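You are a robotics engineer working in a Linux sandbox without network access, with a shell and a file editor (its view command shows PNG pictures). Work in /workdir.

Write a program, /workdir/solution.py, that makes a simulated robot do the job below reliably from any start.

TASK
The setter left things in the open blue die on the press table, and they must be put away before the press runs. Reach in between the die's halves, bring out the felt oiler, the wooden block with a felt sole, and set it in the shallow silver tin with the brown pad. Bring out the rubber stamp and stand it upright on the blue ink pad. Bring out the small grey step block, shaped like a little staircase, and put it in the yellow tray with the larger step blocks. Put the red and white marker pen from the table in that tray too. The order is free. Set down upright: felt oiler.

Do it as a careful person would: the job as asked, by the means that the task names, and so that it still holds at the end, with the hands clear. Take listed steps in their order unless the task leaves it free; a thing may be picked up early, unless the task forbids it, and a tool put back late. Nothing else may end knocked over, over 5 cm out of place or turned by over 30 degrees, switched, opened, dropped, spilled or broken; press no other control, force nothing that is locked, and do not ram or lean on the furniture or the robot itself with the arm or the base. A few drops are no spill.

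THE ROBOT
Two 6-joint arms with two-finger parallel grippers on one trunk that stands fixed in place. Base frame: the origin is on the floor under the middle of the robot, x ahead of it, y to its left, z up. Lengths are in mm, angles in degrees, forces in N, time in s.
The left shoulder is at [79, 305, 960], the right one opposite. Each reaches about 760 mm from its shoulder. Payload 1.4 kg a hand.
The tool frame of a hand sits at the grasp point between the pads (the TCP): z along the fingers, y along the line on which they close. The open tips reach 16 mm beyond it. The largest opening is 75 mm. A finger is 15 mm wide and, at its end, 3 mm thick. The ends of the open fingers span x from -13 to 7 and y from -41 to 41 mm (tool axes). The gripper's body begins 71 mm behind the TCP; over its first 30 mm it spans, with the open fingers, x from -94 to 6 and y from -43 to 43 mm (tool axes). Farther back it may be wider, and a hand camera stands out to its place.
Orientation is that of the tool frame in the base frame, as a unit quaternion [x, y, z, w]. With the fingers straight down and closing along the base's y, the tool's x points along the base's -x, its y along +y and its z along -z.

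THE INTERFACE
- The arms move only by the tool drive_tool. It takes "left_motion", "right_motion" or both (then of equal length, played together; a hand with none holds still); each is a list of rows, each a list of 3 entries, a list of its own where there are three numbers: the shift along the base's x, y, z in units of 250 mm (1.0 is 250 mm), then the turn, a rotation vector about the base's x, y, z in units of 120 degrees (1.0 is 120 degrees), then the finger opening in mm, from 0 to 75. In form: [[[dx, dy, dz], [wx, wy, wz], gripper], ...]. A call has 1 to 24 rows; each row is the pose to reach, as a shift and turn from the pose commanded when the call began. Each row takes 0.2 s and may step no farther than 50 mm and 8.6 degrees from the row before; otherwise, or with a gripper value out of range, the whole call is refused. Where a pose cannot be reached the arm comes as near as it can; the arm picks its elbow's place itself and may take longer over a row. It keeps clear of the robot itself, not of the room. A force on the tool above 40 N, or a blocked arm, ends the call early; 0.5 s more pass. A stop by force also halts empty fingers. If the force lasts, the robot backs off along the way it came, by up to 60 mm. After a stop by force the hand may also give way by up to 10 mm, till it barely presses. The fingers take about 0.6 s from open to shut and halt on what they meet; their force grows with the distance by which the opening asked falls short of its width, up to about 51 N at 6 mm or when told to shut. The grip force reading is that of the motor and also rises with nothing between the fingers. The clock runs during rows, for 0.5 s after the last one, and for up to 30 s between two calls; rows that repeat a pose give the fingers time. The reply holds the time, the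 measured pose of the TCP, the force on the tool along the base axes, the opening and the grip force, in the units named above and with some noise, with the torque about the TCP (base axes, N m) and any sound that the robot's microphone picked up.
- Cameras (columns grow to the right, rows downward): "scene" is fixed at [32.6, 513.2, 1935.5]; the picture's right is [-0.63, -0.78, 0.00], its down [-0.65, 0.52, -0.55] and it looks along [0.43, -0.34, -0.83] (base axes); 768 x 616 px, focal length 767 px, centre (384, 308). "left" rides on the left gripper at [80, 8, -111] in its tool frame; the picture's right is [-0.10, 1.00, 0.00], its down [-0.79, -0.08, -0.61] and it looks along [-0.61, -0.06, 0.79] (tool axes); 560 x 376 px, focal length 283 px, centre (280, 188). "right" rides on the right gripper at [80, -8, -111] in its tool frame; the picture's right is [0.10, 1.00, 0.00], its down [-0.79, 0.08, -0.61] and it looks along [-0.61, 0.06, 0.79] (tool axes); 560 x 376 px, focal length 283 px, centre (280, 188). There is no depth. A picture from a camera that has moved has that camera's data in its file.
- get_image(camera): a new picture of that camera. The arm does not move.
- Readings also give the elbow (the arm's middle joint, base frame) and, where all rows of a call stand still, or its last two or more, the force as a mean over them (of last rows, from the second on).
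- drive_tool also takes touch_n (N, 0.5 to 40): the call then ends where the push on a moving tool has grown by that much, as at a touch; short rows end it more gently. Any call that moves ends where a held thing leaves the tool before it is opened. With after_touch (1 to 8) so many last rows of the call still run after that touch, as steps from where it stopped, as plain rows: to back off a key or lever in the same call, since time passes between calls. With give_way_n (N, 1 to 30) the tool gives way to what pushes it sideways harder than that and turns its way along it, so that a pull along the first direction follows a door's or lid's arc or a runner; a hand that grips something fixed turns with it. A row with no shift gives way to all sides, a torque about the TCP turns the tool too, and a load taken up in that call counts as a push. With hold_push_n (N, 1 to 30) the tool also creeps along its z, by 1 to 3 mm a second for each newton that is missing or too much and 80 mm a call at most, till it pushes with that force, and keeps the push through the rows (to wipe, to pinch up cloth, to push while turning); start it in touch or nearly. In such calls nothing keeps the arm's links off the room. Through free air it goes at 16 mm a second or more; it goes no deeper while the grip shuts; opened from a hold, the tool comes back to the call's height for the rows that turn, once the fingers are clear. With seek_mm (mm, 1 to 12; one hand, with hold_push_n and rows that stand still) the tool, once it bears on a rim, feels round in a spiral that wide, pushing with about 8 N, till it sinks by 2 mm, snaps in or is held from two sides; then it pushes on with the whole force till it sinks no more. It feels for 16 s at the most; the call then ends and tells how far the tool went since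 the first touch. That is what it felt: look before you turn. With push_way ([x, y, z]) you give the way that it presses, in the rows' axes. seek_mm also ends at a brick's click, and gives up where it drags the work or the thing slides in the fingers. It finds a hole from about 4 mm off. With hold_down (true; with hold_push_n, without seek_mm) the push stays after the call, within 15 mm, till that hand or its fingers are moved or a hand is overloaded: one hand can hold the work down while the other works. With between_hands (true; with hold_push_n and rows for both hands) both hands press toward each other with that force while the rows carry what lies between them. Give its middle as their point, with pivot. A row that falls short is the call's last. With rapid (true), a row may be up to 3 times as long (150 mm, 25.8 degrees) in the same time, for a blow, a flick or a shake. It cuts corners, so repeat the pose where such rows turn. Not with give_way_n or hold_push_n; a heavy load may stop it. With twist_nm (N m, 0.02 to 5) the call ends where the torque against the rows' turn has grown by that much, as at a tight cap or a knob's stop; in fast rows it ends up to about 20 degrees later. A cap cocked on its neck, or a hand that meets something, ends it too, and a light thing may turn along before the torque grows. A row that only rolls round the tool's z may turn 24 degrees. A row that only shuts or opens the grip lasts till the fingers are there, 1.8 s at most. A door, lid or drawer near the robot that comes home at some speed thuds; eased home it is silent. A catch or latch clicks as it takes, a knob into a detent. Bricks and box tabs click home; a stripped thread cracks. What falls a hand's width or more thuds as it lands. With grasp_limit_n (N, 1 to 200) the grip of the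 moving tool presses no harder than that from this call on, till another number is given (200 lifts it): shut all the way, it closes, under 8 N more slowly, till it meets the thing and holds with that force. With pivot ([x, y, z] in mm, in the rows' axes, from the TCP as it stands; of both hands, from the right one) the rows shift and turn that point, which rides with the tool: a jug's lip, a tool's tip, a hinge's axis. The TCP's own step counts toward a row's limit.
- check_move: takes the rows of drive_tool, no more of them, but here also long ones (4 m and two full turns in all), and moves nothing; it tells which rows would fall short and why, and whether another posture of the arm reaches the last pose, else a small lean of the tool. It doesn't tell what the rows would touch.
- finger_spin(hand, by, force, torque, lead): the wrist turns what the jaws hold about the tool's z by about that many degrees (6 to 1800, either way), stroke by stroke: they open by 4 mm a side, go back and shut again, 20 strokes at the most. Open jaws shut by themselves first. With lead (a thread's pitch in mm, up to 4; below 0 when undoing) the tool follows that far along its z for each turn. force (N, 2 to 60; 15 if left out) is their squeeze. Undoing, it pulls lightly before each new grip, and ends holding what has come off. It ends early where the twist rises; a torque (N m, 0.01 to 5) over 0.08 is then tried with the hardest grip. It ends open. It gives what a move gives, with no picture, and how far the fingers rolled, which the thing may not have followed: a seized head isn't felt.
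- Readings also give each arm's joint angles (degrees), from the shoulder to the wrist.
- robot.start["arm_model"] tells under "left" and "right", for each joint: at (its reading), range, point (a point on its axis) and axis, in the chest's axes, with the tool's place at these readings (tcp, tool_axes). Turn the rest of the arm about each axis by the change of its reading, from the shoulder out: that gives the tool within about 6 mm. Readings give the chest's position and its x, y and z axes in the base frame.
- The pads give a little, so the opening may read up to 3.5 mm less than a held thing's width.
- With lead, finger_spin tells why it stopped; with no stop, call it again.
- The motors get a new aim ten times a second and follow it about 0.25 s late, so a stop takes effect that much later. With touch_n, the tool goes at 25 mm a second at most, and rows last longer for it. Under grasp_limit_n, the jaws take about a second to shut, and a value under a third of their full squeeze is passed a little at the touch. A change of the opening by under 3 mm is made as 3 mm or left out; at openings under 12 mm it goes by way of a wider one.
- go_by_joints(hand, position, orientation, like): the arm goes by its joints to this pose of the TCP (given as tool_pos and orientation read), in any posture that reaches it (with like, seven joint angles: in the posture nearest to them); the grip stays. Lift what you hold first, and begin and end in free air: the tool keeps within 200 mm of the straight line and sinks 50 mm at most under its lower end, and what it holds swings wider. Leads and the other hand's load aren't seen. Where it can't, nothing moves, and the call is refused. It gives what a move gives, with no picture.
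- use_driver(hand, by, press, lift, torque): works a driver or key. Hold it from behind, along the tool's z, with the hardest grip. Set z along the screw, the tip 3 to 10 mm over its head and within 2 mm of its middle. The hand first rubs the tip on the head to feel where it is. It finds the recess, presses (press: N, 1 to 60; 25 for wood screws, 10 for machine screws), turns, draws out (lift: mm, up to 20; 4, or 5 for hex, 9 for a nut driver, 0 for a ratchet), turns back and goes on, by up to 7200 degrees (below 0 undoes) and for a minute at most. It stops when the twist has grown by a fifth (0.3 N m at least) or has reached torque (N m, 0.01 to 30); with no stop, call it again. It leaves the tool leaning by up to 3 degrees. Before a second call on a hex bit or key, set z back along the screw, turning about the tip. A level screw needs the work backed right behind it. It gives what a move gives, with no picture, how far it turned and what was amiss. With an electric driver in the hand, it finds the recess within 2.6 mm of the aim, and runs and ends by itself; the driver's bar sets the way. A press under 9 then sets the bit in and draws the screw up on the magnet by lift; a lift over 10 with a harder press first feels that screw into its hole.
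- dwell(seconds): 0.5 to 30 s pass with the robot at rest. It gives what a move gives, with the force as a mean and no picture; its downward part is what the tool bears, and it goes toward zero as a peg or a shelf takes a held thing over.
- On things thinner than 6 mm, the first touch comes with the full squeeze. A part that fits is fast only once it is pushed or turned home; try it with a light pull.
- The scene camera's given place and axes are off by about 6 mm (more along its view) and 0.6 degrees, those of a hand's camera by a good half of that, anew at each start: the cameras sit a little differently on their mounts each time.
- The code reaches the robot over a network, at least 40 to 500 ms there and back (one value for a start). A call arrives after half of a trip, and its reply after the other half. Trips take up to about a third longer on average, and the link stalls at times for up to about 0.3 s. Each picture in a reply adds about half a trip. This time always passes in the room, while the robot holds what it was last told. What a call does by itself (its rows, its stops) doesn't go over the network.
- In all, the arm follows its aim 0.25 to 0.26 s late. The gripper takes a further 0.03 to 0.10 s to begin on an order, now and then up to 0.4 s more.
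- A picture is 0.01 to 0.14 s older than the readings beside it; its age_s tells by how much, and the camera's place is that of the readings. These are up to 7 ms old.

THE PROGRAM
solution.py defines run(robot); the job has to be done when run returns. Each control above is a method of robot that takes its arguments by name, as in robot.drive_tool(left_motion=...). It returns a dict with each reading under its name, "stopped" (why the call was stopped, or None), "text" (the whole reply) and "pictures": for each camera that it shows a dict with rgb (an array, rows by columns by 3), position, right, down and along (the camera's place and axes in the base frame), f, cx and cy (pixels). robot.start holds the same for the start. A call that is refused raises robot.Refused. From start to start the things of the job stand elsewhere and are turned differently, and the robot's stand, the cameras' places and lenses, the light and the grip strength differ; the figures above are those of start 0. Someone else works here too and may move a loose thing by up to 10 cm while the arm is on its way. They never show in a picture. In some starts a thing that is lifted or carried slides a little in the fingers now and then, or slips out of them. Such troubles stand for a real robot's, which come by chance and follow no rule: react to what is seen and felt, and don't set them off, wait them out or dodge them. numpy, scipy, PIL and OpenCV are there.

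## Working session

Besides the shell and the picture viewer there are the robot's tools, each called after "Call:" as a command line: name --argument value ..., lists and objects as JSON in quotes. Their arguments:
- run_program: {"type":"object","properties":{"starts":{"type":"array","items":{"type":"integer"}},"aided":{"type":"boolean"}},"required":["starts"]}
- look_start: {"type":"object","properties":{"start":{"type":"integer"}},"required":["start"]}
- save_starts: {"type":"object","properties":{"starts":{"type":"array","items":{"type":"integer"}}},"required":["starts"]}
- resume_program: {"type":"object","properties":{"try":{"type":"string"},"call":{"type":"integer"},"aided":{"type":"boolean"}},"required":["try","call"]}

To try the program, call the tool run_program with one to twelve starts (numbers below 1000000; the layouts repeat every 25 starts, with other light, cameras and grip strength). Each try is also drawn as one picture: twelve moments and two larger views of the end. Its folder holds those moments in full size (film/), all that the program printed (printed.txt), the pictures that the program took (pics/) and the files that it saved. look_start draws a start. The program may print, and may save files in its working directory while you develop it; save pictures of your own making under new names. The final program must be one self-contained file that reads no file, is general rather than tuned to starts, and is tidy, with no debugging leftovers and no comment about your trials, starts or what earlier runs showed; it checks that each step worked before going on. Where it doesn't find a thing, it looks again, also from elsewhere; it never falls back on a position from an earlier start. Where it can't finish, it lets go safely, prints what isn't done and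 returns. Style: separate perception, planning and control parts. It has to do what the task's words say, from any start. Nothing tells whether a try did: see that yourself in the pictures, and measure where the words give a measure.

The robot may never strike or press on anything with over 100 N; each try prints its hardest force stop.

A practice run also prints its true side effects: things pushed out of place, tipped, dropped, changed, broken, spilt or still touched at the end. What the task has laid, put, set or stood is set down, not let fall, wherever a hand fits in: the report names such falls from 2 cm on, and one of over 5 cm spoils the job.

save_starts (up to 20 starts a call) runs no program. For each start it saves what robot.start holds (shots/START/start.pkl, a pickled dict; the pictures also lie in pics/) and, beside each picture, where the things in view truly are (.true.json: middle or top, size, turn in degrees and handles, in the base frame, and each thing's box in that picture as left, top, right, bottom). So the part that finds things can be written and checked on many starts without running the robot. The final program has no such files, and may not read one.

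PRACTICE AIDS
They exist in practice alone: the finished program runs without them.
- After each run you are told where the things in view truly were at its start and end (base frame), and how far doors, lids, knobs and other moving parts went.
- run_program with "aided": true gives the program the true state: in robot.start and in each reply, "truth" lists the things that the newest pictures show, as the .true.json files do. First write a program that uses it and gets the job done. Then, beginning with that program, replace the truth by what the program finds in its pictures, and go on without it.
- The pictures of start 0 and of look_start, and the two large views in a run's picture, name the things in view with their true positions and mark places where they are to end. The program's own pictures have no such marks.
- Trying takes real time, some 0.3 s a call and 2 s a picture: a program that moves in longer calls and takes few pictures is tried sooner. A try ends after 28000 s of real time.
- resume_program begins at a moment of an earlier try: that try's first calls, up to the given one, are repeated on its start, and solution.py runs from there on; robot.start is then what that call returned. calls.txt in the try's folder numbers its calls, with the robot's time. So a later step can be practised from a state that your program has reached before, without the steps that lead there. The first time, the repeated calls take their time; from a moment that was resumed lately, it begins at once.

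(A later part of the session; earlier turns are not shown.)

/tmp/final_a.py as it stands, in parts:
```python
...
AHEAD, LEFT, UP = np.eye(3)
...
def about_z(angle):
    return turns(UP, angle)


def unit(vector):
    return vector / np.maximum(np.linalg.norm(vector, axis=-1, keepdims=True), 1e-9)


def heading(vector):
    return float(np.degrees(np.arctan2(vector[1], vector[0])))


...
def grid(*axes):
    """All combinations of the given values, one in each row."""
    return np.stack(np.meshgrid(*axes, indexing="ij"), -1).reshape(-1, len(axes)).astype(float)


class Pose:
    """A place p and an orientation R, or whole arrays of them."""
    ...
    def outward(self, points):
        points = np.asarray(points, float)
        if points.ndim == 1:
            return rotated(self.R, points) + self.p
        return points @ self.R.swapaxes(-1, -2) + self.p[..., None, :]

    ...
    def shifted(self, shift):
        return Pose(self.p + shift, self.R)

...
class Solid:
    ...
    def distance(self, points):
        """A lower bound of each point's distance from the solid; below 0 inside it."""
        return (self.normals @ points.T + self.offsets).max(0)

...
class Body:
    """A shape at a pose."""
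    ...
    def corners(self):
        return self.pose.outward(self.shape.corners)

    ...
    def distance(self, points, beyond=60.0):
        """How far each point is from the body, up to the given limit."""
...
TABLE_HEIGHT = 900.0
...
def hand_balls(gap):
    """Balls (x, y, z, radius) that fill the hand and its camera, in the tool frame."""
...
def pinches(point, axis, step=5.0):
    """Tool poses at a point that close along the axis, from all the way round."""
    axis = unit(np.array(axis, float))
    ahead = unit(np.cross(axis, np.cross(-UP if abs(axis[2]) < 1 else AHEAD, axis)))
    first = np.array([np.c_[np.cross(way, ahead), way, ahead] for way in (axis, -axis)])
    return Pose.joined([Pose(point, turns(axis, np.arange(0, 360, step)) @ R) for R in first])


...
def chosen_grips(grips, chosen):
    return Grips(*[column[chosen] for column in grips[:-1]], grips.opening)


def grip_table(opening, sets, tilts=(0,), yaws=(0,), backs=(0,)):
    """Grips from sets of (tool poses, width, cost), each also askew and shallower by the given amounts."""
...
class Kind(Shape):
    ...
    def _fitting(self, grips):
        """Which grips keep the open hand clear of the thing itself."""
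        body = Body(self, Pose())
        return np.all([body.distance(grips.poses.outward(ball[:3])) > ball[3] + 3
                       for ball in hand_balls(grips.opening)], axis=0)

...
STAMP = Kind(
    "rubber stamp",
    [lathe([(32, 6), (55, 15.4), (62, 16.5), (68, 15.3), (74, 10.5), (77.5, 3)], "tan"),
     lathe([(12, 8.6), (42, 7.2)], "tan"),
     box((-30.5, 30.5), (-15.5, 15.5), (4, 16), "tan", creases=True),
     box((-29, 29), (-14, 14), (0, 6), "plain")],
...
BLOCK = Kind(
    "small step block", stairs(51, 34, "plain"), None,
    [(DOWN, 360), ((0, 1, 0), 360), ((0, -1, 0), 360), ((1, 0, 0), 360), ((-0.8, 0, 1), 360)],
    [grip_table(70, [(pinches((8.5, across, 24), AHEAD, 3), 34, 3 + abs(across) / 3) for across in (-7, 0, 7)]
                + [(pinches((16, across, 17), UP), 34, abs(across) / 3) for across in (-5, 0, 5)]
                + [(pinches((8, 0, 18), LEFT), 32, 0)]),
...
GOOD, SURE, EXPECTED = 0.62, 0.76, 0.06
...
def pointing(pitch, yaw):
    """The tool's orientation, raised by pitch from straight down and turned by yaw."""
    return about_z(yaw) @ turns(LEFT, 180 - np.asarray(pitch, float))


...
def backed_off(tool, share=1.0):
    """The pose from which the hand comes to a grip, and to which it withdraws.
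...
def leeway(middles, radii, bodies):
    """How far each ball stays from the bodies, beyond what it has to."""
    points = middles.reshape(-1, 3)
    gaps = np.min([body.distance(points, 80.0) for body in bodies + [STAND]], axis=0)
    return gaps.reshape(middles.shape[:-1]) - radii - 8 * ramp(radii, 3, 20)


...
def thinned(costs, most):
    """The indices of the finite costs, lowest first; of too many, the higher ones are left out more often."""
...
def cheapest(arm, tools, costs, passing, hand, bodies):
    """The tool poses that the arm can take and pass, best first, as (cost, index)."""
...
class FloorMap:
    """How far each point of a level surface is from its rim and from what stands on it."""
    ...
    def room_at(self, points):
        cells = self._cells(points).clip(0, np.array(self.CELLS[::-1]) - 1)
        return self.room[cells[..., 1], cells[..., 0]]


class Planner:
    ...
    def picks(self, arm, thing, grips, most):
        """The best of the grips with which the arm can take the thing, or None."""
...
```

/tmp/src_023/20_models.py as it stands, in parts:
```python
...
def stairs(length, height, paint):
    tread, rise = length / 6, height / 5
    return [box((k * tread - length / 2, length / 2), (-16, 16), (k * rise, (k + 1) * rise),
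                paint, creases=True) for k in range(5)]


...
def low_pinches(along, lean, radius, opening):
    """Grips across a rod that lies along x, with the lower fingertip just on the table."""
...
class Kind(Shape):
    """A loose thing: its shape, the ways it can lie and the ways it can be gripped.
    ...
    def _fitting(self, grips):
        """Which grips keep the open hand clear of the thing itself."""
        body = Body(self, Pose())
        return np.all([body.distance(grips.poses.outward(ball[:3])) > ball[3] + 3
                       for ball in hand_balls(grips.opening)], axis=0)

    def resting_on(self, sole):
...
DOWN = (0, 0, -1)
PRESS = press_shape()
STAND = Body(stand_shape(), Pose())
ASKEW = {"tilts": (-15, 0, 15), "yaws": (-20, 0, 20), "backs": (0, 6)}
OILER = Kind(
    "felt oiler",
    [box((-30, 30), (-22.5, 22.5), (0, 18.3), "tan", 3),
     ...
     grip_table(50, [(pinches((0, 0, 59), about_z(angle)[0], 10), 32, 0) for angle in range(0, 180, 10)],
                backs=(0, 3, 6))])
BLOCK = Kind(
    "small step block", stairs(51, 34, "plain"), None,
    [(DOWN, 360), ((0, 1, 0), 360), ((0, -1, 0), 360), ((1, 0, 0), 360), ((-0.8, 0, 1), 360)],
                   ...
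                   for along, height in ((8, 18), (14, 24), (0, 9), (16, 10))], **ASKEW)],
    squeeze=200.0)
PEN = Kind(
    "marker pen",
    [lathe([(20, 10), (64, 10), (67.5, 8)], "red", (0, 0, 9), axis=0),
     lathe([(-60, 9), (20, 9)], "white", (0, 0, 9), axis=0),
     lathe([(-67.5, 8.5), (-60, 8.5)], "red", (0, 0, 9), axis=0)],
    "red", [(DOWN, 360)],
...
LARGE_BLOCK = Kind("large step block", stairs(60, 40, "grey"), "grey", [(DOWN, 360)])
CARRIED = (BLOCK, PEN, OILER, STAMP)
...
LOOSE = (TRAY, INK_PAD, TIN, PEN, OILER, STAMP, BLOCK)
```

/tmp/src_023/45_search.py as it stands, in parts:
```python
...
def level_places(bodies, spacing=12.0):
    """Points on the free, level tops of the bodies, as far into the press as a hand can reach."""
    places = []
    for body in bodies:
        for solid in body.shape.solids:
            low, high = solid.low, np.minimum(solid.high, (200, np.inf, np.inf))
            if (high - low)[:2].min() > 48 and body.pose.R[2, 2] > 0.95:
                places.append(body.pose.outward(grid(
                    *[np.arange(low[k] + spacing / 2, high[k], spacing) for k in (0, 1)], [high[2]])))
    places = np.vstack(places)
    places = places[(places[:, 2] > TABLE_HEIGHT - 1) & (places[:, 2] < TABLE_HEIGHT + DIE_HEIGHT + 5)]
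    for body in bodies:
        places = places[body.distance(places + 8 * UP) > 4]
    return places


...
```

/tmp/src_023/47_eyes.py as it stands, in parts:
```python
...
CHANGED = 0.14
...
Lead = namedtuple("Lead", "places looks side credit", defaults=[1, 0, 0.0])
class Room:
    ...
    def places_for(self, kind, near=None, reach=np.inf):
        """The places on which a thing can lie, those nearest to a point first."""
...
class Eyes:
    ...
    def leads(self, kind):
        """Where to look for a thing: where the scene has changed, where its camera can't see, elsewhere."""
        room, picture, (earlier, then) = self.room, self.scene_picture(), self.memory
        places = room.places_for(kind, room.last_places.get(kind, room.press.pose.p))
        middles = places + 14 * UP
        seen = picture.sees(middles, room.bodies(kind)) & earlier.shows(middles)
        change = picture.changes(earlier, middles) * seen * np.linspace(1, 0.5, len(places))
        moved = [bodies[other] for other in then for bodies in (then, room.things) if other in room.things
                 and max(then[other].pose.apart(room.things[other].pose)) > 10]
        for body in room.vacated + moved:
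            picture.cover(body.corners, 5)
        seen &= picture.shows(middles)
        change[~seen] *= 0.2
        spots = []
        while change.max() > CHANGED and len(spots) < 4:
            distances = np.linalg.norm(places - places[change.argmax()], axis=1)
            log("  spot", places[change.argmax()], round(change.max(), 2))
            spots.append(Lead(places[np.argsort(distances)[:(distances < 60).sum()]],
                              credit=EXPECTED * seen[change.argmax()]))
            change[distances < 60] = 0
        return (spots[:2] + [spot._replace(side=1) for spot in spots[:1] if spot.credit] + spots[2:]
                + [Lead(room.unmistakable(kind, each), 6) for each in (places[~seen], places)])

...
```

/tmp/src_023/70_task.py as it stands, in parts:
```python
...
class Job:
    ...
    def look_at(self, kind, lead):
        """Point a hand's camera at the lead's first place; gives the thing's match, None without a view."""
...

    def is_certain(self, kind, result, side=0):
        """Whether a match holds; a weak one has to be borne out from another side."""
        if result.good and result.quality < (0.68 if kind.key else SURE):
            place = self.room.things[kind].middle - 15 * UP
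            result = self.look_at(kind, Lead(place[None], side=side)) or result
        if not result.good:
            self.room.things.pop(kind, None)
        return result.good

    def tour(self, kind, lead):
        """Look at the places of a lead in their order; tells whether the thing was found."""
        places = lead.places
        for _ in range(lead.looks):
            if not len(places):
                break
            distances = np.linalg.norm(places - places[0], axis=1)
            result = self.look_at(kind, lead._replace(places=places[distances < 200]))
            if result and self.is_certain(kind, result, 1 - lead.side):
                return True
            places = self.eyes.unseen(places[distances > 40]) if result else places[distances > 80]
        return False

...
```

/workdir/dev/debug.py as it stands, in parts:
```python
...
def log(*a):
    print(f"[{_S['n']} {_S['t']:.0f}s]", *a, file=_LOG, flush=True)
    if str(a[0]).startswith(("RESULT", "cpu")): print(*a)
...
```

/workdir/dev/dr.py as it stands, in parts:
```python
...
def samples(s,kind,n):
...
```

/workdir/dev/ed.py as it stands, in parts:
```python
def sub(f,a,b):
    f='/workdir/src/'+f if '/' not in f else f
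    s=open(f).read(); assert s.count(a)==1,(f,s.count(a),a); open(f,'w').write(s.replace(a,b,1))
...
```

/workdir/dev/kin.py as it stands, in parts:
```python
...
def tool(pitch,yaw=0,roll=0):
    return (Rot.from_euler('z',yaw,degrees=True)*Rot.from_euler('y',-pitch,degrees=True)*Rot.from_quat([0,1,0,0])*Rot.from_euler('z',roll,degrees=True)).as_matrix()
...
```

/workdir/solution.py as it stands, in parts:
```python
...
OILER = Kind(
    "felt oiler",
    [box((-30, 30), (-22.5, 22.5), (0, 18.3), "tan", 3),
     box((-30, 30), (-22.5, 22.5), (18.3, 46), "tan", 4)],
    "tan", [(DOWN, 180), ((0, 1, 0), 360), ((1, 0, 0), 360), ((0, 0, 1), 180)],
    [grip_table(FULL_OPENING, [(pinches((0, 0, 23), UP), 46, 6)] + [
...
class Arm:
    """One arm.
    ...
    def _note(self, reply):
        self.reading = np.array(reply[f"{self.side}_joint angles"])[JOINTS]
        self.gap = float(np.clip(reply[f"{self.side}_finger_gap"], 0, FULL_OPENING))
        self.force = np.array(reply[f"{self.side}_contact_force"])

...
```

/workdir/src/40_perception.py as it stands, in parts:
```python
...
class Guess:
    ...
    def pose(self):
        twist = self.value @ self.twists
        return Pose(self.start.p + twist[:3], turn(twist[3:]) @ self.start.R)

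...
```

```bash
cd /workdir/dev; export OMP_NUM_THREADS=1 OPENBLAS_NUM_THREADS=1; cat > dr4.py <<'E'
from dr import *
FENCE=16.0
def sweep(self, thing, dbg=None):
    kind, hand, bodies = thing.shape, hand_balls(FENCE), self.room.bodies(thing.shape)
    floor = FloorMap(bodies, TABLE_HEIGHT)
    angle, length = grid(range(0, 360, 15), range(45, 200, 25)).T
    shifts = length[:, None] * about_z(angle)[..., 0]
    room = floor.room_at(thing.middle + shifts[:, None] * np.linspace(0.1, 1, 10)[:, None])
    pitch, yaw, roll, back = grid(range(0, 61, 10), range(-90, 91, 15), range(-105, 106, 15), (12, 24, 36)).T
    stats=[0,0,0]
    for k in thinned(np.where(room.min(1) > 12, length / 4 - room[:, -1].clip(0, 70), np.inf), 60):
        shift, way = shifts[k], unit(shifts[k]); stats[0]+=1
        for arm in self.arms:
            R = pointing(pitch, yaw + heading(thing.middle - arm.linkage.points[0])) @ about_z(roll)
            tips = Pose(R=R).outward(hand[:8, :3])
            start = thing.middle + way * ((thing.corners - thing.middle) @ way).min()
            tools = Pose(start - back[:, None] * way - 14 * R[..., 2], R)
            tools = tools.shifted((thing.corners[:, 2].min() + 8 - tools.outward(hand[:8, :3])[..., 2].min(1))[:, None] * UP)
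            clear = np.min([leeway(pose.outward(hand[:, :3]), hand[:, 3], [thing]).min(1) for pose in (tools, backed_off(tools, 0.4))],0) > 3
            costs = np.where(clear, back / 8 + 6 * np.abs(R[..., 1] @ way) + 10*np.abs(R[..., 2, 1]), np.inf)
            def passing(tool):
                return [tool, backed_off(tool, 0.4), backed_off(tool), tool.shifted(shift / 2), tool.shifted(shift), backed_off(tool.shifted(shift))]
            for cost, j in itertools.islice(cheapest(arm, tools, costs, passing, hand, bodies), 1):
                stats[1]+=1
                moved = Body(kind, thing.pose.shifted(shift))
                if any(self.picks(a, moved, g, 1) for g in kind.grips for a in self.arms):
                    return arm, tools[j], shift, (round(cost),pitch[j],yaw[j],roll[j],back[j],room[k,-1].round(),stats)
    print('   fail',stats,(thing.middle-self.room.press.pose.p).round(),self.room.press.pose.p)
if __name__=='__main__':
  kind=eval(sys.argv[1]); n=ok=N=0
  for s in [0,2,4,7,11,14,15,17,18,21]:
    room,arms,pl,B=samples(s,kind,int(sys.argv[2]))
    for b in B:
        room.things[kind]=b; N+=1
        if any(pl.picks(a,b,g,1) for a in arms for g in kind.grips): continue
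        t0=time.time(); r=sweep(pl,b); n+=1; ok+=bool(r)
        if r: print(s,(b.middle-room.press.pose.p).round(),r[0].side,r[2].round(),r[3],f'{time.time()-t0:.1f}s',flush=True)
  print(N,n,ok)
E
(timeout 500 python dr4.py BLOCK 6 > /tmp/d1.txt 2>&1 &  timeout 500 python dr4.py STAMP 6 > /tmp/d2.txt 2>&1; wait); sed 's/np.float..//g' /tmp/d1.txt /tmp/d2.txt
```

```text
   fail [21, 3, 0] [ -51. -148.   16.] [600. 130. 900.]
   fail [30, 8, 0] [ -53. -134.   17.] [600. 130. 900.]
   fail [20, 0, 0] [ -42. -163.   16.] [600. 130. 900.]
   fail [27, 3, 0] [ -42. -125.    8.] [600. 130. 900.]
4 [ -99. -164.    8.] right [-82.  47.   0.] (26, 40.0, -30.0, -105.0, 24.0, 53.0, [15, 1, 0]) 13.3s
   fail [32, 3, 0] [ -43. -139.   26.] [ 650. -220.  900.]
   fail [37, 3, 0] [ -44. -130.   16.] [ 650. -220.  900.]
   fail [33, 4, 0] [ -44. -122.   16.] [600. -70. 900.]
   fail [32, 3, 0] [ -41. -130.   16.] [600. -70. 900.]
11 [-48. -93.  16.] left [-18. -68.   0.] (28, 50.0, 0.0, -105.0, 24.0, 17.0, [31, 15, 0]) 49.2s
   fail [37, 10, 0] [ -58. -112.   17.] [600. -70. 900.]
11 [-64. -87.  16.] left [ -0. -45.   0.] (19, 40.0, 0.0, -105.0, 36.0, 25.0, [21, 7, 0]) 32.2s
0 [-135.   36.   23.] left [ 39. -23.   0.] (14, 40.0, -60.0, -15.0, 12.0, 55.0, [1, 1, 0]) 1.4s
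2 [-50.  42.  23.] left [-35.  61.   0.] (17, 40.0, 15.0, 75.0, 12.0, 34.0, [10, 7, 0]) 26.5s
2 [-45.   5.  23.] left [-35.  61.   0.] (19, 40.0, 15.0, 60.0, 12.0, 55.0, [1, 1, 0]) 2.0s
2 [-66.  19.  23.] left [-35.  61.   0.] (15, 40.0, 15.0, 45.0, 12.0, 55.0, [3, 1, 0]) 4.9s
2 [-147.   42.   16.] left [  31. -116.    0.] (17, 10.0, 0.0, -105.0, 12.0, 46.0, [12, 2, 0]) 42.7s
4 [-34.  -2.  23.] right [ -73. -126.    0.] (32, 50.0, -30.0, -90.0, 12.0, 55.0, [8, 6, 0]) 18.5s
   fail [36, 24, 0] [-37. -35.  23.] [ 650. -220.  900.]
4 [-45.  17.  16.] right [ -38. -140.    0.] (22, 40.0, -30.0, -90.0, 12.0, 64.0, [1, 1, 0]) 1.3s
4 [-56. -29.  16.] right [-25. -92.   0.] (15, 30.0, 0.0, -75.0, 12.0, 66.0, [1, 1, 0]) 3.2s
4 [-107.  -44.   16.] left [ -0. -70.   0.] (46, 60.0, 30.0, -90.0, 36.0, 69.0, [1, 1, 0]) 1.3s
7 [-123.  -28.   16.] left [ 12. -43.   0.] (23, 60.0, -30.0, 60.0, 12.0, 52.0, [1, 1, 0]) 0.9s
   fail [57, 36, 0] [-64. -43.  23.] [600. -70. 900.]
   fail [32, 30, 0] [-71. -30.  23.] [600. 130. 900.]
14 [-115.   30.   16.] left [ 18. -68.   0.] (8, 30.0, -45.0, 15.0, 12.0, 40.0, [1, 1, 0]) 0.9s
15 [-49.  16.  16.] left [-18.  68.   0.] (13, 40.0, -15.0, 30.0, 24.0, 52.0, [1, 1, 0]) 1.4s
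```

```bash
cd /workdir/dev; export OMP_NUM_THREADS=1 OPENBLAS_NUM_THREADS=1; cat > dr5.py <<'E'
from dr import *
kind=eval(sys.argv[1])
def fit(t,tip=10,deep=1.0):
    t=chosen_grips(t,kind._fitting(t)); b=Body(kind,Pose())
    ok=np.min([b.distance(t.poses.outward(np.array([2.,y,z]))) for z in (0,tip) for y in (-12,0,12)],0)<-deep
    return chosen_grips(t,ok)
if kind is BLOCK:
  S=[(pinches(point, axis, 10), width, 0) for across in (-7, 0, 7)
                     for point, axis, width in (((6, across, 22), AHEAD, 38), ((16, across, 17), UP, 34))]+ [(pinches((along, 0, height), LEFT, 10), 32, 0)
                   for along, height in ((8, 18), (14, 24), (0, 9), (16, 10))]
  L=[(pinches(point, axis, 10), width, 0) for across in (-7, 0, 7) for point, axis, width in (((0, across, 8), AHEAD, 51),((4, across, 15), AHEAD, 42))]
  tabs={'now':BLOCK.grips[1],
  'back':fit(grip_table(62,S,tilts=(-15,0,15),yaws=(-20,0,20),backs=(12,17))),
  'b+t30':fit(grip_table(62,S,tilts=(-30,-15,0,15,30),yaws=(-20,0,20),backs=(6,12,17))),
  'o54':fit(grip_table(54,S,tilts=(-30,-15,0,15,30),yaws=(-20,0,20),backs=(6,12,17))),
  'y40':fit(grip_table(66,S,tilts=(-30,-15,0,15,30),yaws=(-35,-18,0,18,35),backs=(6,12,17))),
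  'long':fit(grip_table(72,L,tilts=(-30,-15,0,15,30),yaws=(-20,0,20),backs=(0,6,12,17)))}
else:
  K=[(pinches((0, 0, 59), about_z(angle)[0], 10), 32, 0) for angle in range(0, 180, 15)]
  N=[(pinches((0, 0, 30), about_z(angle)[0], 10), 16, 0) for angle in range(0, 180, 15)]
  U=[(pinches((x,y,8), UP, 10), 16, 0) for x,y in ((-20,0),(20,0),(-20,7),(20,7),(-20,-7),(20,-7))]
  W=[(pinches((x,0,9), LEFT, 10), 31, 0) for x in (-20,0,20)]
  A=dict(tilts=(-25,-12,0,12,25),yaws=(-20,0,20),backs=(0,6,12))
  tabs={'now':STAMP.grips[1],
  'knob':fit(grip_table(56,K,tilts=(-25,-12,0,12,25),backs=(0,5,10))),
  'neck':fit(grip_table(50,N,tilts=(-15,0,15),backs=(0,6))),
  'plate':fit(grip_table(50,U,**A)),
  'side':fit(grip_table(56,W,**A)),
  'plate36':fit(grip_table(38,U,**A))}
print({k:len(t.poses) for k,t in tabs.items()})
Rr=[]
for s in [0,2,4,7,11,14,15,17,18,21]:
    room,arms,pl,B=samples(s,kind,12)
    for b in B:
        room.things[kind]=b
        if any(pl.picks(a,b,g,1) for a in arms for g in kind.grips): Rr.append([1]*(len(tabs)+1)); continue
        r=[any(pl.picks(a,b,g,1) for a in arms) for g in tabs.values()]
        Rr.append(r+[any(r)])
Rr=np.array(Rr,float); print(list(tabs),Rr.mean(0).round(2).tolist())
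for i,j in itertools.combinations(range(1,len(tabs)),2): print(list(tabs)[i],list(tabs)[j],round(np.maximum(Rr[:,i],Rr[:,j]).mean(),2))
E
(timeout 550 python dr5.py BLOCK > /tmp/d1.txt 2>&1 &  timeout 550 python dr5.py STAMP > /tmp/d2.txt 2>&1; wait); sed 's/np.float..//g' /tmp/d1.txt /tmp/d2.txt
```

```text
{'now': 9622, 'back': 10031, 'b+t30': 22303, 'o54': 14721, 'y40': 37319, 'long': 16896}
['now', 'back', 'b+t30', 'o54', 'y40', 'long'] [0.41, 0.63, 0.72, 0.69, 0.78, 0.62, 0.83]
back b+t30 0.72
back o54 0.72
back y40 0.79
back long 0.77
b+t30 o54 0.73
b+t30 y40 0.79
b+t30 long 0.79
o54 y40 0.78
o54 long 0.78
y40 long 0.83
{'now': 2600, 'knob': 8694, 'neck': 1178, 'plate': 6900, 'side': 5870, 'plate36': 5284}
['now', 'knob', 'neck', 'plate', 'side', 'plate36'] [0.63, 0.83, 0.88, 1.0, 0.87, 1.0, 1.0]
knob neck 0.92
knob plate 1.0
knob side 0.94
knob plate36 1.0
neck plate 1.0
neck side 0.91
neck plate36 1.0
plate side 1.0
plate plate36 1.0
side plate36 1.0
```

```bash
cd /workdir/dev; export OMP_NUM_THREADS=1 OPENBLAS_NUM_THREADS=1; cat ed.py; python - <<'E'
from lib import *
print([[len(g.poses) for g in k.grips] for k in CARRIED])
E
python - <<'E'
from ed import *
f='20_models.py'
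sub(f,'''        """Which grips keep the open hand clear of the thing itself."""
        body = Body(self, Pose())
        return np.all([body.distance(grips.poses.outward(ball[:3])) > ball[3] + 3
                       for ball in hand_balls(grips.opening)], axis=0)
''','''        """Which grips keep the open hand clear of the thing itself, and have it between the fingertips."""
        body = Body(self, Pose())
        clear = [body.distance(grips.poses.outward(ball[:3])) > ball[3] + 3 for ball in hand_balls(grips.opening)]
        between = [body.distance(grips.poses.outward(point)) < -1 for point in grid([2], (-12, 0, 12), (0, 10))]
        return np.all(clear, axis=0) & np.any(between, axis=0)
''')
sub(f,'''ASKEW = {"tilts": (-15, 0, 15), "yaws": (-20, 0, 20), "backs": (0, 6)}
''','''ASKEW = {"tilts": (-15, 0, 15), "yaws": (-20, 0, 20), "backs": (0, 6)}
BY_THE_TIPS = {"tilts": (-30, -15, 0, 15, 30), "yaws": (-35, -18, 0, 18, 35), "backs": (6, 12, 17)}
''')
sub(f,'''                backs=(0, 3, 6))])
''','''                backs=(0, 3, 6)),
     grip_table(46, [(pinches((along, across, 8), UP, 10), 16, abs(across) / 3)
                     for along, across in grid((-20, 20), (-7, 0, 7))], **ASKEW)])
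''')
between(f,'BLOCK = Kind(\n    "small step block"','    squeeze=200.0)','''BLOCK_PINCHES = ([(pinches(point, axis, 10), width, 0) for across in (-7, 0, 7)
                  for point, axis, width in (((6, across, 22), AHEAD, 38), ((16, across, 17), UP, 34))]
                 + [(pinches((along, 0, height), LEFT, 10), 32, 0)
                    for along, height in ((8, 18), (14, 24), (0, 9), (16, 10))])
BLOCK = Kind(
    "small step block", stairs(51, 34, "plain"), None,
    [(DOWN, 360), ((0, 1, 0), 360), ((0, -1, 0), 360), ((1, 0, 0), 360), ((-0.8, 0, 1), 360)],
    [grip_table(70, [(pinches((8.5, across, 24), AHEAD, 3), 34, 3 + abs(across) / 3) for across in (-7, 0, 7)]
                + [(pinches((16, across, 17), UP), 34, abs(across) / 3) for across in (-5, 0, 5)]
                + [(pinches((8, 0, 18), LEFT), 32, 0)]),
     grip_table(62, BLOCK_PINCHES, **ASKEW),
     grip_table(66, BLOCK_PINCHES, **BY_THE_TIPS),
     grip_table(72, [(pinches((4, across, 15), AHEAD, 10), 42, 0) for across in (-7, 0, 7)], **BY_THE_TIPS)],
''')
E
sed -n '/^BLOCK_PINCHES/,/^PEN/p' ../src/20_models.py; /usr/bin/time -v python - <<'E' 2>&1 | egrep "^\[|Elapsed|Maximum res|Error"
from lib import *
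print([[len(g.poses) for g in k.grips] for k in CARRIED])
E
```

```text
def sub(f,a,b):
    f='/workdir/src/'+f if '/' not in f else f
    s=open(f).read(); assert s.count(a)==1,(f,s.count(a),a); open(f,'w').write(s.replace(a,b,1))
def between(f,a,b,new):
    f='/workdir/src/'+f if '/' not in f else f
    s=open(f).read(); i=s.index(a); j=s.index(b,i) if b else len(s); open(f,'w').write(s[:i]+new+s[j:])
[[688, 9622], [1929, 3083], [792, 2588], [2602, 2600]]
BLOCK_PINCHES = ([(pinches(point, axis, 10), width, 0) for across in (-7, 0, 7)
                  for point, axis, width in (((6, across, 22), AHEAD, 38), ((16, across, 17), UP, 34))]
                 + [(pinches((along, 0, height), LEFT, 10), 32, 0)
                    for along, height in ((8, 18), (14, 24), (0, 9), (16, 10))])
BLOCK = Kind(
    "small step block", stairs(51, 34, "plain"), None,
    [(DOWN, 360), ((0, 1, 0), 360), ((0, -1, 0), 360), ((1, 0, 0), 360), ((-0.8, 0, 1), 360)],
    [grip_table(70, [(pinches((8.5, across, 24), AHEAD, 3), 34, 3 + abs(across) / 3) for across in (-7, 0, 7)]
                + [(pinches((16, across, 17), UP), 34, abs(across) / 3) for across in (-5, 0, 5)]
                + [(pinches((8, 0, 18), LEFT), 32, 0)]),
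     grip_table(62, BLOCK_PINCHES, **ASKEW),
     grip_table(66, BLOCK_PINCHES, **BY_THE_TIPS),
     grip_table(72, [(pinches((4, across, 15), AHEAD, 10), 42, 0) for across in (-7, 0, 7)], **BY_THE_TIPS)],
    squeeze=200.0)
PEN = Kind(
```

```bash
cd /workdir/dev; export OMP_NUM_THREADS=1 OPENBLAS_NUM_THREADS=1; cat > /tmp/t2.py <<'E'
import sys,time,resource; sys.path.insert(0,'/workdir/dev'); t0=time.time()
from lib import *
print([[len(g.poses) for g in k.grips] for k in CARRIED], time.time()-t0, resource.getrusage(0).ru_maxrss/1e3)
E
python /tmp/t2.py; cp -r ../src /tmp/src_new; cat lib.py | head -20
```

```text
[[672, 9490, 37319, 9772], [1561, 2615], [792, 2588], [2602, 2600, 2348]] 8.333077430725098 120.6
import glob as _g
for _f in sorted(_g.glob(__import__('os').environ.get('SRC','/workdir/src')+'/[0-9]*.py')): exec(compile(open(_f).read(),_f,'exec'))
import sys,time,pickle,json,glob,os
from util import load,truth,starts,loadpic,crop,save
np.set_printoptions(precision=1,suppress=True,linewidth=200,legacy='1.25')
def log(*a): print(*a)
```

```bash
cd /workdir/dev; export OMP_NUM_THREADS=1 OPENBLAS_NUM_THREADS=1; python - <<'E'
from ed import *
sub('20_models.py','< -1 for point in grid([2], (-12, 0, 12), (0, 10))]','< -1 for point in grid([2], (-12, 0, 12), (0, 12))]')
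E
python /tmp/t2.py; python - <<'E'
from lib import *
t=grip_table(38, [(low_pinches(along, lean, 9, 38), 18, lean) for lean in range(-30, 31, 5) for along in (0,)])
ok=PEN._fitting(t)
for l in range(0,31,5): print(l,ok[t.costs==l].mean().round(2), (-t.poses.R[t.costs==l,2,2][ok[t.costs==l]]).min(initial=9).round(2))
E
```

```text
[[669, 9521, 37677, 9782], [1803, 2931], [792, 2588], [2602, 2600, 2348]] 9.235768795013428 120.704
0 1.0 0.77
5 1.0 0.76
10 1.0 0.75
15 1.0 0.79
20 1.0 0.77
25 1.0 0.78
30 0.36 0.85
```

```bash
cd /workdir/dev; export OMP_NUM_THREADS=1 OPENBLAS_NUM_THREADS=1; python - <<'E'
from ed import *
sub('20_models.py','< -1 for point in grid([2], (-12, 0, 12), (0, 12))]','< 0 for point in grid([2], (-12, 0, 12), (0, 10))]')
# level places: no post tops
sub('45_search.py','if (high - low)[:2].min() > 48 and body.pose.R[2, 2] > 0.95:','if (high - low)[:2].min() > 48 and (high - low)[:2].max() > 65 and body.pose.R[2, 2] > 0.95:')
E
python /tmp/t2.py; python - <<'E'
from lib import *
for k in (*LOOSE,LARGE_BLOCK,PRESS):
    for s in k.solids:
        e=(np.minimum(s.high,(200,np.inf,np.inf))-s.low)[:2]
        if e.min()>48 and e.max()<=65: print(k.name,e,s.high)
E
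```

```text
[[688, 9622, 38704, 10208], [1709, 2797], [792, 2588], [2602, 2600, 2348]] 9.843567848205566 121.14
press [52. 52.] [  60.5 -181.5  208. ]
press [52. 52.] [ 60.5 233.5 208. ]
```

```bash
cd /workdir/dev; export OMP_NUM_THREADS=1 OPENBLAS_NUM_THREADS=1; python - <<'E'
from ed import *
between('70_task.py','    def is_certain(','    def tour(','''    def is_certain(self, kind, result, side=0):
        """Whether a match holds; a weak one has to be borne out at the same place from another side."""
        things = self.room.things
        for side in (side, 1 - side):
            if not result.good:
                break
            if result.quality >= (0.68 if kind.key else SURE):
                return True
            place = things[kind].middle
            result = self.look_at(kind, Lead(place[None] - 15 * UP, side=side)) or result
            if result.good and np.linalg.norm(things[kind].middle - place) < 25:
                return True
        things.pop(kind, None)
        return False

''')
sub('47_eyes.py','''        places = room.places_for(kind, room.last_places.get(kind, room.press.pose.p))
''','''        origin = room.last_places.get(kind, room.press.pose.p)
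        places = room.places_for(kind, origin)
''')
between('47_eyes.py','''        spots = []
''','''        return (spots[:2]''','''        spots, nearness = [], np.exp(-np.linalg.norm(places - origin, axis=1) / 300)
        while change.max() > CHANGED and len(spots) < 4:
            best = np.argmax((change > CHANGED) * change * nearness)
            distances = np.linalg.norm(places - places[best], axis=1)
            log("  spot", places[best], round(change[best], 2))
            spots.append(Lead(places[np.argsort(distances)[:(distances < 60).sum()]], credit=EXPECTED * seen[best]))
            change[distances < 60] = 0
''')
E
cat debug.py; timeout 500 python tp.py "[0,2,4,11,17,18,21]"
```

```text
import pickle, time, traceback
np.set_printoptions(precision=1, suppress=True, linewidth=200)
_S = dict(t=0, truth={}, n=0, views=[], c0=time.process_time())
_NAMES = {"yellow tray": "parts tray", "oil tin": "oil pad tin"}
_LIMIT = 2700
_LOG = open("log.txt", "w")
def log(*a):
    print(f"[{_S['n']} {_S['t']:.0f}s]", *a, file=_LOG, flush=True)
    if str(a[0]).startswith(("RESULT", "cpu")): print(*a)
def record(arm, reply, rows):
    _S["t"] = reply["time_s"]
    extra = ""
    if arm.held and _true(arm.held.shape):
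        c = _true(arm.held.shape); extra = f"held {arm.pose.inward(c[0]) - arm.held.middle} z {c[0][2]} {c[1:]}"
    log("    d", arm.side[0], rows, arm.pose.p, round(np.degrees(np.arccos(-arm.pose.R[2, 2]))), "F", arm.force, "gap", arm.gap, extra)
    if reply["stopped"] or reply.get("sound") or "out of reach" in reply["text"]:
        log("  !", reply["stopped"], reply.get("sound"), [l for l in reply["text"].split("\n") if "reach" in l])
def _true(kind):
    return _S["truth"].get(_NAMES.get(kind.name, kind.name))
def note(what, arm, kind, tool):
    log(" ", what, kind.name, "tool", arm.pose.p, "true", _true(kind), "force", arm.force)
def trace(picture, room, arm, registered, seen):
    log("  view", arm.side, registered, "err", arm.error, [(k.name.split()[-1], (room.things[k].middle - _true(k)[0]).round().tolist() if _true(k) else room.things[k].middle.round().tolist()) for k in seen])
    _S["views"].append(dict(n=_S["n"], side=arm.side, camera=(np.array(picture.camera.p), np.array(picture.camera.R)), gap=arm.gap,
        mount=(np.array(arm.mount.p), np.array(arm.mount.R)), truth=dict(_S["truth"]), seen=[k.name for k in seen],
        held=arm.held and (arm.held.shape.name, np.array(arm.held.pose.p), np.array(arm.held.pose.R)),
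        bodies=[(b.shape.name, np.array(b.pose.p), np.array(b.pose.R)) for b in room.bodies()]))
class _Spy:
    def __init__(s, r): s.r = r; s.start = r.start; s.Refused = r.Refused
    def __getattr__(s, name):
        def call(**kw):
            reply = getattr(s.r, name)(**kw); _S["n"] += 1
            for t in reply.get("truth") or []:
                if "centre" in t: _S["truth"][t["name"]] = (np.array(t["centre"]), t.get("yaw"), t.get("tilt"))
            return reply
        return call
_run = run
class _Late(BaseException): pass
def _alarm(*a): raise _Late()
def run(robot):
    import os, signal, threading
    w = threading.Timer(_LIMIT + 60, os._exit, [3]); w.daemon = True; w.start()
    try: signal.signal(signal.SIGALRM, _alarm); signal.alarm(_LIMIT)
    except Exception as e: print("no alarm", e)
    t0 = time.time()
    try: _run(_Spy(robot))
    except (Exception, _Late): print(traceback.format_exc()[-1500:])
    signal.alarm(0); w.cancel()
    log("cpu", time.process_time() - _S["c0"], "real", time.time() - t0, "MB", __import__("resource").getrusage(0).ru_maxrss // 1024)
    pickle.dump(_S["views"], open("views.pkl", "wb"))
start 0 [650. 280. 900.] 4
   block 0 tier 0 left 44 lean 84 24 to [427.  56. 918.] [ 43.   7. 105.   2.] [ 74.  54. 104.  33.] 5s
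   pen 0 tier 0 left 31 lean 28 28 to [524.  50. 907.] [ 66.  54. 110.  89.] [ 71.  45.  83. -60.] 6s
   oiler 1 tier 0 left 39 lean 82 82 to [397. 700. 900.] [44. 10. 81. -1.] [108. -34.  24. -17.] 5s
   oiler 0 tier 0 left 12 lean 35 35 to [440. 450. 910.] [ 63.  50. 114.  39.] [ 90.  54. 122.  64.] 0s
   stamp 1 tier 0 left 26 lean 85 85 to [412. 715. 900.] [40. 11. 92.  0.] [121. -51.  62.  -3.] 6s
   stamp 0 tier 0 left 5 lean 35 35 to [387. 274. 914.] [59. 46. 87. -4.] [113.  46. 115.  43.] 0s
start 2 [600. 130. 900.] 4
   block 0 tier 0 right 47 lean 90 10 to [ 375. -100.  920.] [ 34.   1. 124.   0.] [82. 63. 95. 28.] 5s
   pen 0 tier 0 right 40 lean 31 22 to [ 479. -100.  908.] [ 46.  51. 102.  93.] [ 93.  44.  90. -64.] 7s
   oiler 1 tier 0 left 34 lean 80 80 to [347. 550. 900.] [65.  5. 98.  1.] [147. -43.  29. -18.] 4s
   oiler 0 tier 0 left 9 lean 20 20 to [381. 268. 910.] [ 93.  55. 105.  49.] [110.  47.  95.  13.] 0s
   stamp 1 tier 0 left 23 lean 80 80 to [377. 385. 900.] [ 38.  20. 109.   4.] [168. -40.  90.  -0.] 5s
   stamp 0 tier 0 left 4 lean 25 25 to [382. 136. 914.] [109.  49. 103.  30.] [ 98.  53.  76. -33.] 0s
start 4 [ 650. -220.  900.] 4
   block 0 tier 0 right 40 lean 84 14 to [ 428. -444.  919.] [54.  2. 86. -0.] [78. 59. 91.  2.] 5s
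   pen 0 tier 0 right 30 lean 25 25 to [ 510. -481.  905.] [ 67.  59. 109.  88.] [ 76.  53. 106.  77.] 7s
   oiler 1 tier 0 right 43 lean 88 88 to [397. 200. 900.] [ 38.   4. 109.   1.] [ 94. -46. 144.   3.] 4s
   oiler 0 tier 0 left 11 lean 35 35 to [443. -21. 910.] [108.  48.  58. -63.] [ 72.  47. 113.  37.] 0s
   stamp 1 tier 0 right 27 lean 85 85 to [ 412. -715.  900.] [36. 13. 92.  0.] [119. -50.  55.  -3.] 10s
   stamp 0 tier 0 right 5 lean 35 35 to [ 404. -220.  914.] [59. 46. 87. -4.] [111.  40. 108.  28.] 0s
start 11 [600. -70. 900.] 4
   block 0 tier 0 right 39 lean 84 14 to [ 386. -246.  919.] [ 71.  -5. 103.   1.] [98. 54. 92.  9.] 5s
   pen 0 tier 0 right 31 lean 32 25 to [ 475. -248.  905.] [ 54.  46.  89. -55.] [  93.   56.   68. -100.] 7s
   oiler 1 tier 0 left 42 lean 85 85 to [347. 530. 900.] [ 37.  10. 120.   3.] [155. -62.  28.  -9.] 5s
   oiler 0 tier 0 left 10 lean 20 20 to [390. 100. 910.] [100.  50.  77. -39.] [ 94.  51. 101.  31.] 0s
   stamp 1 tier 0 right 26 lean 85 85 to [ 362. -565.  900.] [ 42.  11. 110.   2.] [156. -59.  63.  -3.] 2s
   stamp 0 tier 0 right 4 lean 25 25 to [397. -78. 914.] [ 91.  50.  78. -26.] [ 87.  54. 103.  29.] 0s
start 17 [600. 180. 900.] 3
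   block 0 tier 0 left 42 lean 84 24 to [352. -66. 918.] [ 49.   5. 117.   3.] [ 68.  54.  81. -21.] 3s
   pen 0 tier 0 left 29 lean 33 30 to [395. -50. 906.] [ 91.  38. 110.  62.] [ 80.  45.  72. -44.] 5s
   oiler 1 tier 0 left 35 lean 80 80 to [347. 600. 900.] [67.  4. 92.  0.] [136. -37.  25. -22.] 7s
   oiler 0 tier 0 left 10 lean 25 25 to [390. 350. 910.] [ 89.  51.  71. -47.] [115.  39.  86.  -9.] 0s
   stamp 1 tier 0 left 22 lean 80 80 to [362. 615. 900.] [ 48.  15. 104.   3.] [145. -48.  66.  -5.] 8s
   stamp 0 tier 0 left 4 lean 25 25 to [401. 170. 914.] [ 82.  51.  83. -16.] [ 97.  54. 105.  34.] 0s
start 18 [600.  80. 900.] 4
   block 0 tier 0 right 42 lean 87 17 to [ 381. -128.  919.] [ 49.  -0. 120.   2.] [ 93.  56. 101.  40.] 4s
   pen 0 tier 0 right 30 lean 38 33 to [ 466. -150.  905.] [ 47.  43. 100. -30.] [ 99.  42.  65. -74.] 6s
   oiler 1 tier 0 left 35 lean 80 80 to [347. 500. 900.] [ 60.   7. 104.   3.] [157. -48.  35. -15.] 6s
   oiler 0 tier 0 left 10 lean 20 20 to [404. 218. 910.] [105.  48.  78. -35.] [104.  46.  93.   9.] 0s
   stamp 1 tier 0 left 24 lean 83 83 to [377. 515. 900.] [ 40.  15. 102.   2.] [159. -52.  66.  -3.] 5s
   stamp 0 tier 0 left 4 lean 25 25 to [354.  80. 914.] [ 97.  47.  81. -19.] [ 98.  50. 100.  22.] 0s
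start 21 [600. -70. 900.] 4
   block 0 tier 0 right 39 lean 84 14 to [ 381. -278.  919.] [ 71.  -5. 103.   1.] [101.  54.  94.  16.] 6s
   pen 0 tier 0 right 29 lean 32 27 to [ 462. -300.  905.] [ 64.  44.  82. -54.] [ 91.  61.  64. -96.] 8s
   oiler 1 tier 0 left 41 lean 85 85 to [347. 530. 900.] [ 37.   9. 120.   3.] [155. -62.  28.  -9.] 7s
   oiler 0 tier 0 left 10 lean 20 20 to [390. 100. 910.] [100.  50.  77. -39.] [ 94.  51. 101.  31.] 0s
   rubber stamp unknown
```

```bash
cd /workdir/dev; export OMP_NUM_THREADS=1 OPENBLAS_NUM_THREADS=1; python - <<'E'
from ed import *
between('70_task.py','    def is_certain(','    def tour(','''    def is_certain(self, kind, result, side=0):
        """Whether a match holds; a weak one has to be borne out at the same place from another side."""
        things, sure = self.room.things, 0.68 if kind.key else SURE
        holds = result.good and result.quality >= sure
        for side in (side, 1 - side):
            if result.good and not holds:
                place = things[kind].middle
                result = self.look_at(kind, Lead(place[None] - 15 * UP, side=side)) or result
                holds = result.good and (result.quality >= sure or np.linalg.norm(things[kind].middle - place) < 25)
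        if not holds:
            things.pop(kind, None)
        return holds

''')
E
cat > drop2.py <<'E'
# practice only: let things go early in a carry, to exercise the recovery
_DROPS = {BLOCK: 1, PEN: 0, OILER: 0, STAMP: 1}
_travel, _drive0, _put_away = Job.travel, Arm._drive, Job.put_away
_rng = np.random.default_rng()
def travel(self, arm, joints):
    arm.doomed = bool(arm.held and _DROPS[arm.held.shape] > 0)
    try: _travel(self, arm, joints)
    finally: arm.doomed = False
def _drive(self, shifts, spins, **options):
    if getattr(self, "doomed", False) and len(shifts) >= 9:
        self.doomed = False; _DROPS[self.held.shape] -= 1
        k = int(_rng.integers(3, 7)); gap = min(75, self.gap + 14)
        rows = [[(a / 250).tolist(), (b / 120).tolist(), 0.0 if i < k - 1 else gap] for i, (a, b) in enumerate(zip(shifts[:k + 3], spins))]
        self._note(self.robot.drive_tool(**{f"{self.side}_motion": rows}))
        log("DROP", self.held.shape.name, k, len(shifts), self.pose.p)
        return _drive0(self, np.zeros((3, 3)), np.zeros((3, 3)))
    return _drive0(self, shifts, spins, **options)
Job.travel, Arm._drive = travel, _drive
CARRIED = (BLOCK, STAMP)
_LIMIT = 1500
E
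bash mk.sh; cat drop2.py >> ../solution.py
```

```text
(no output)
```

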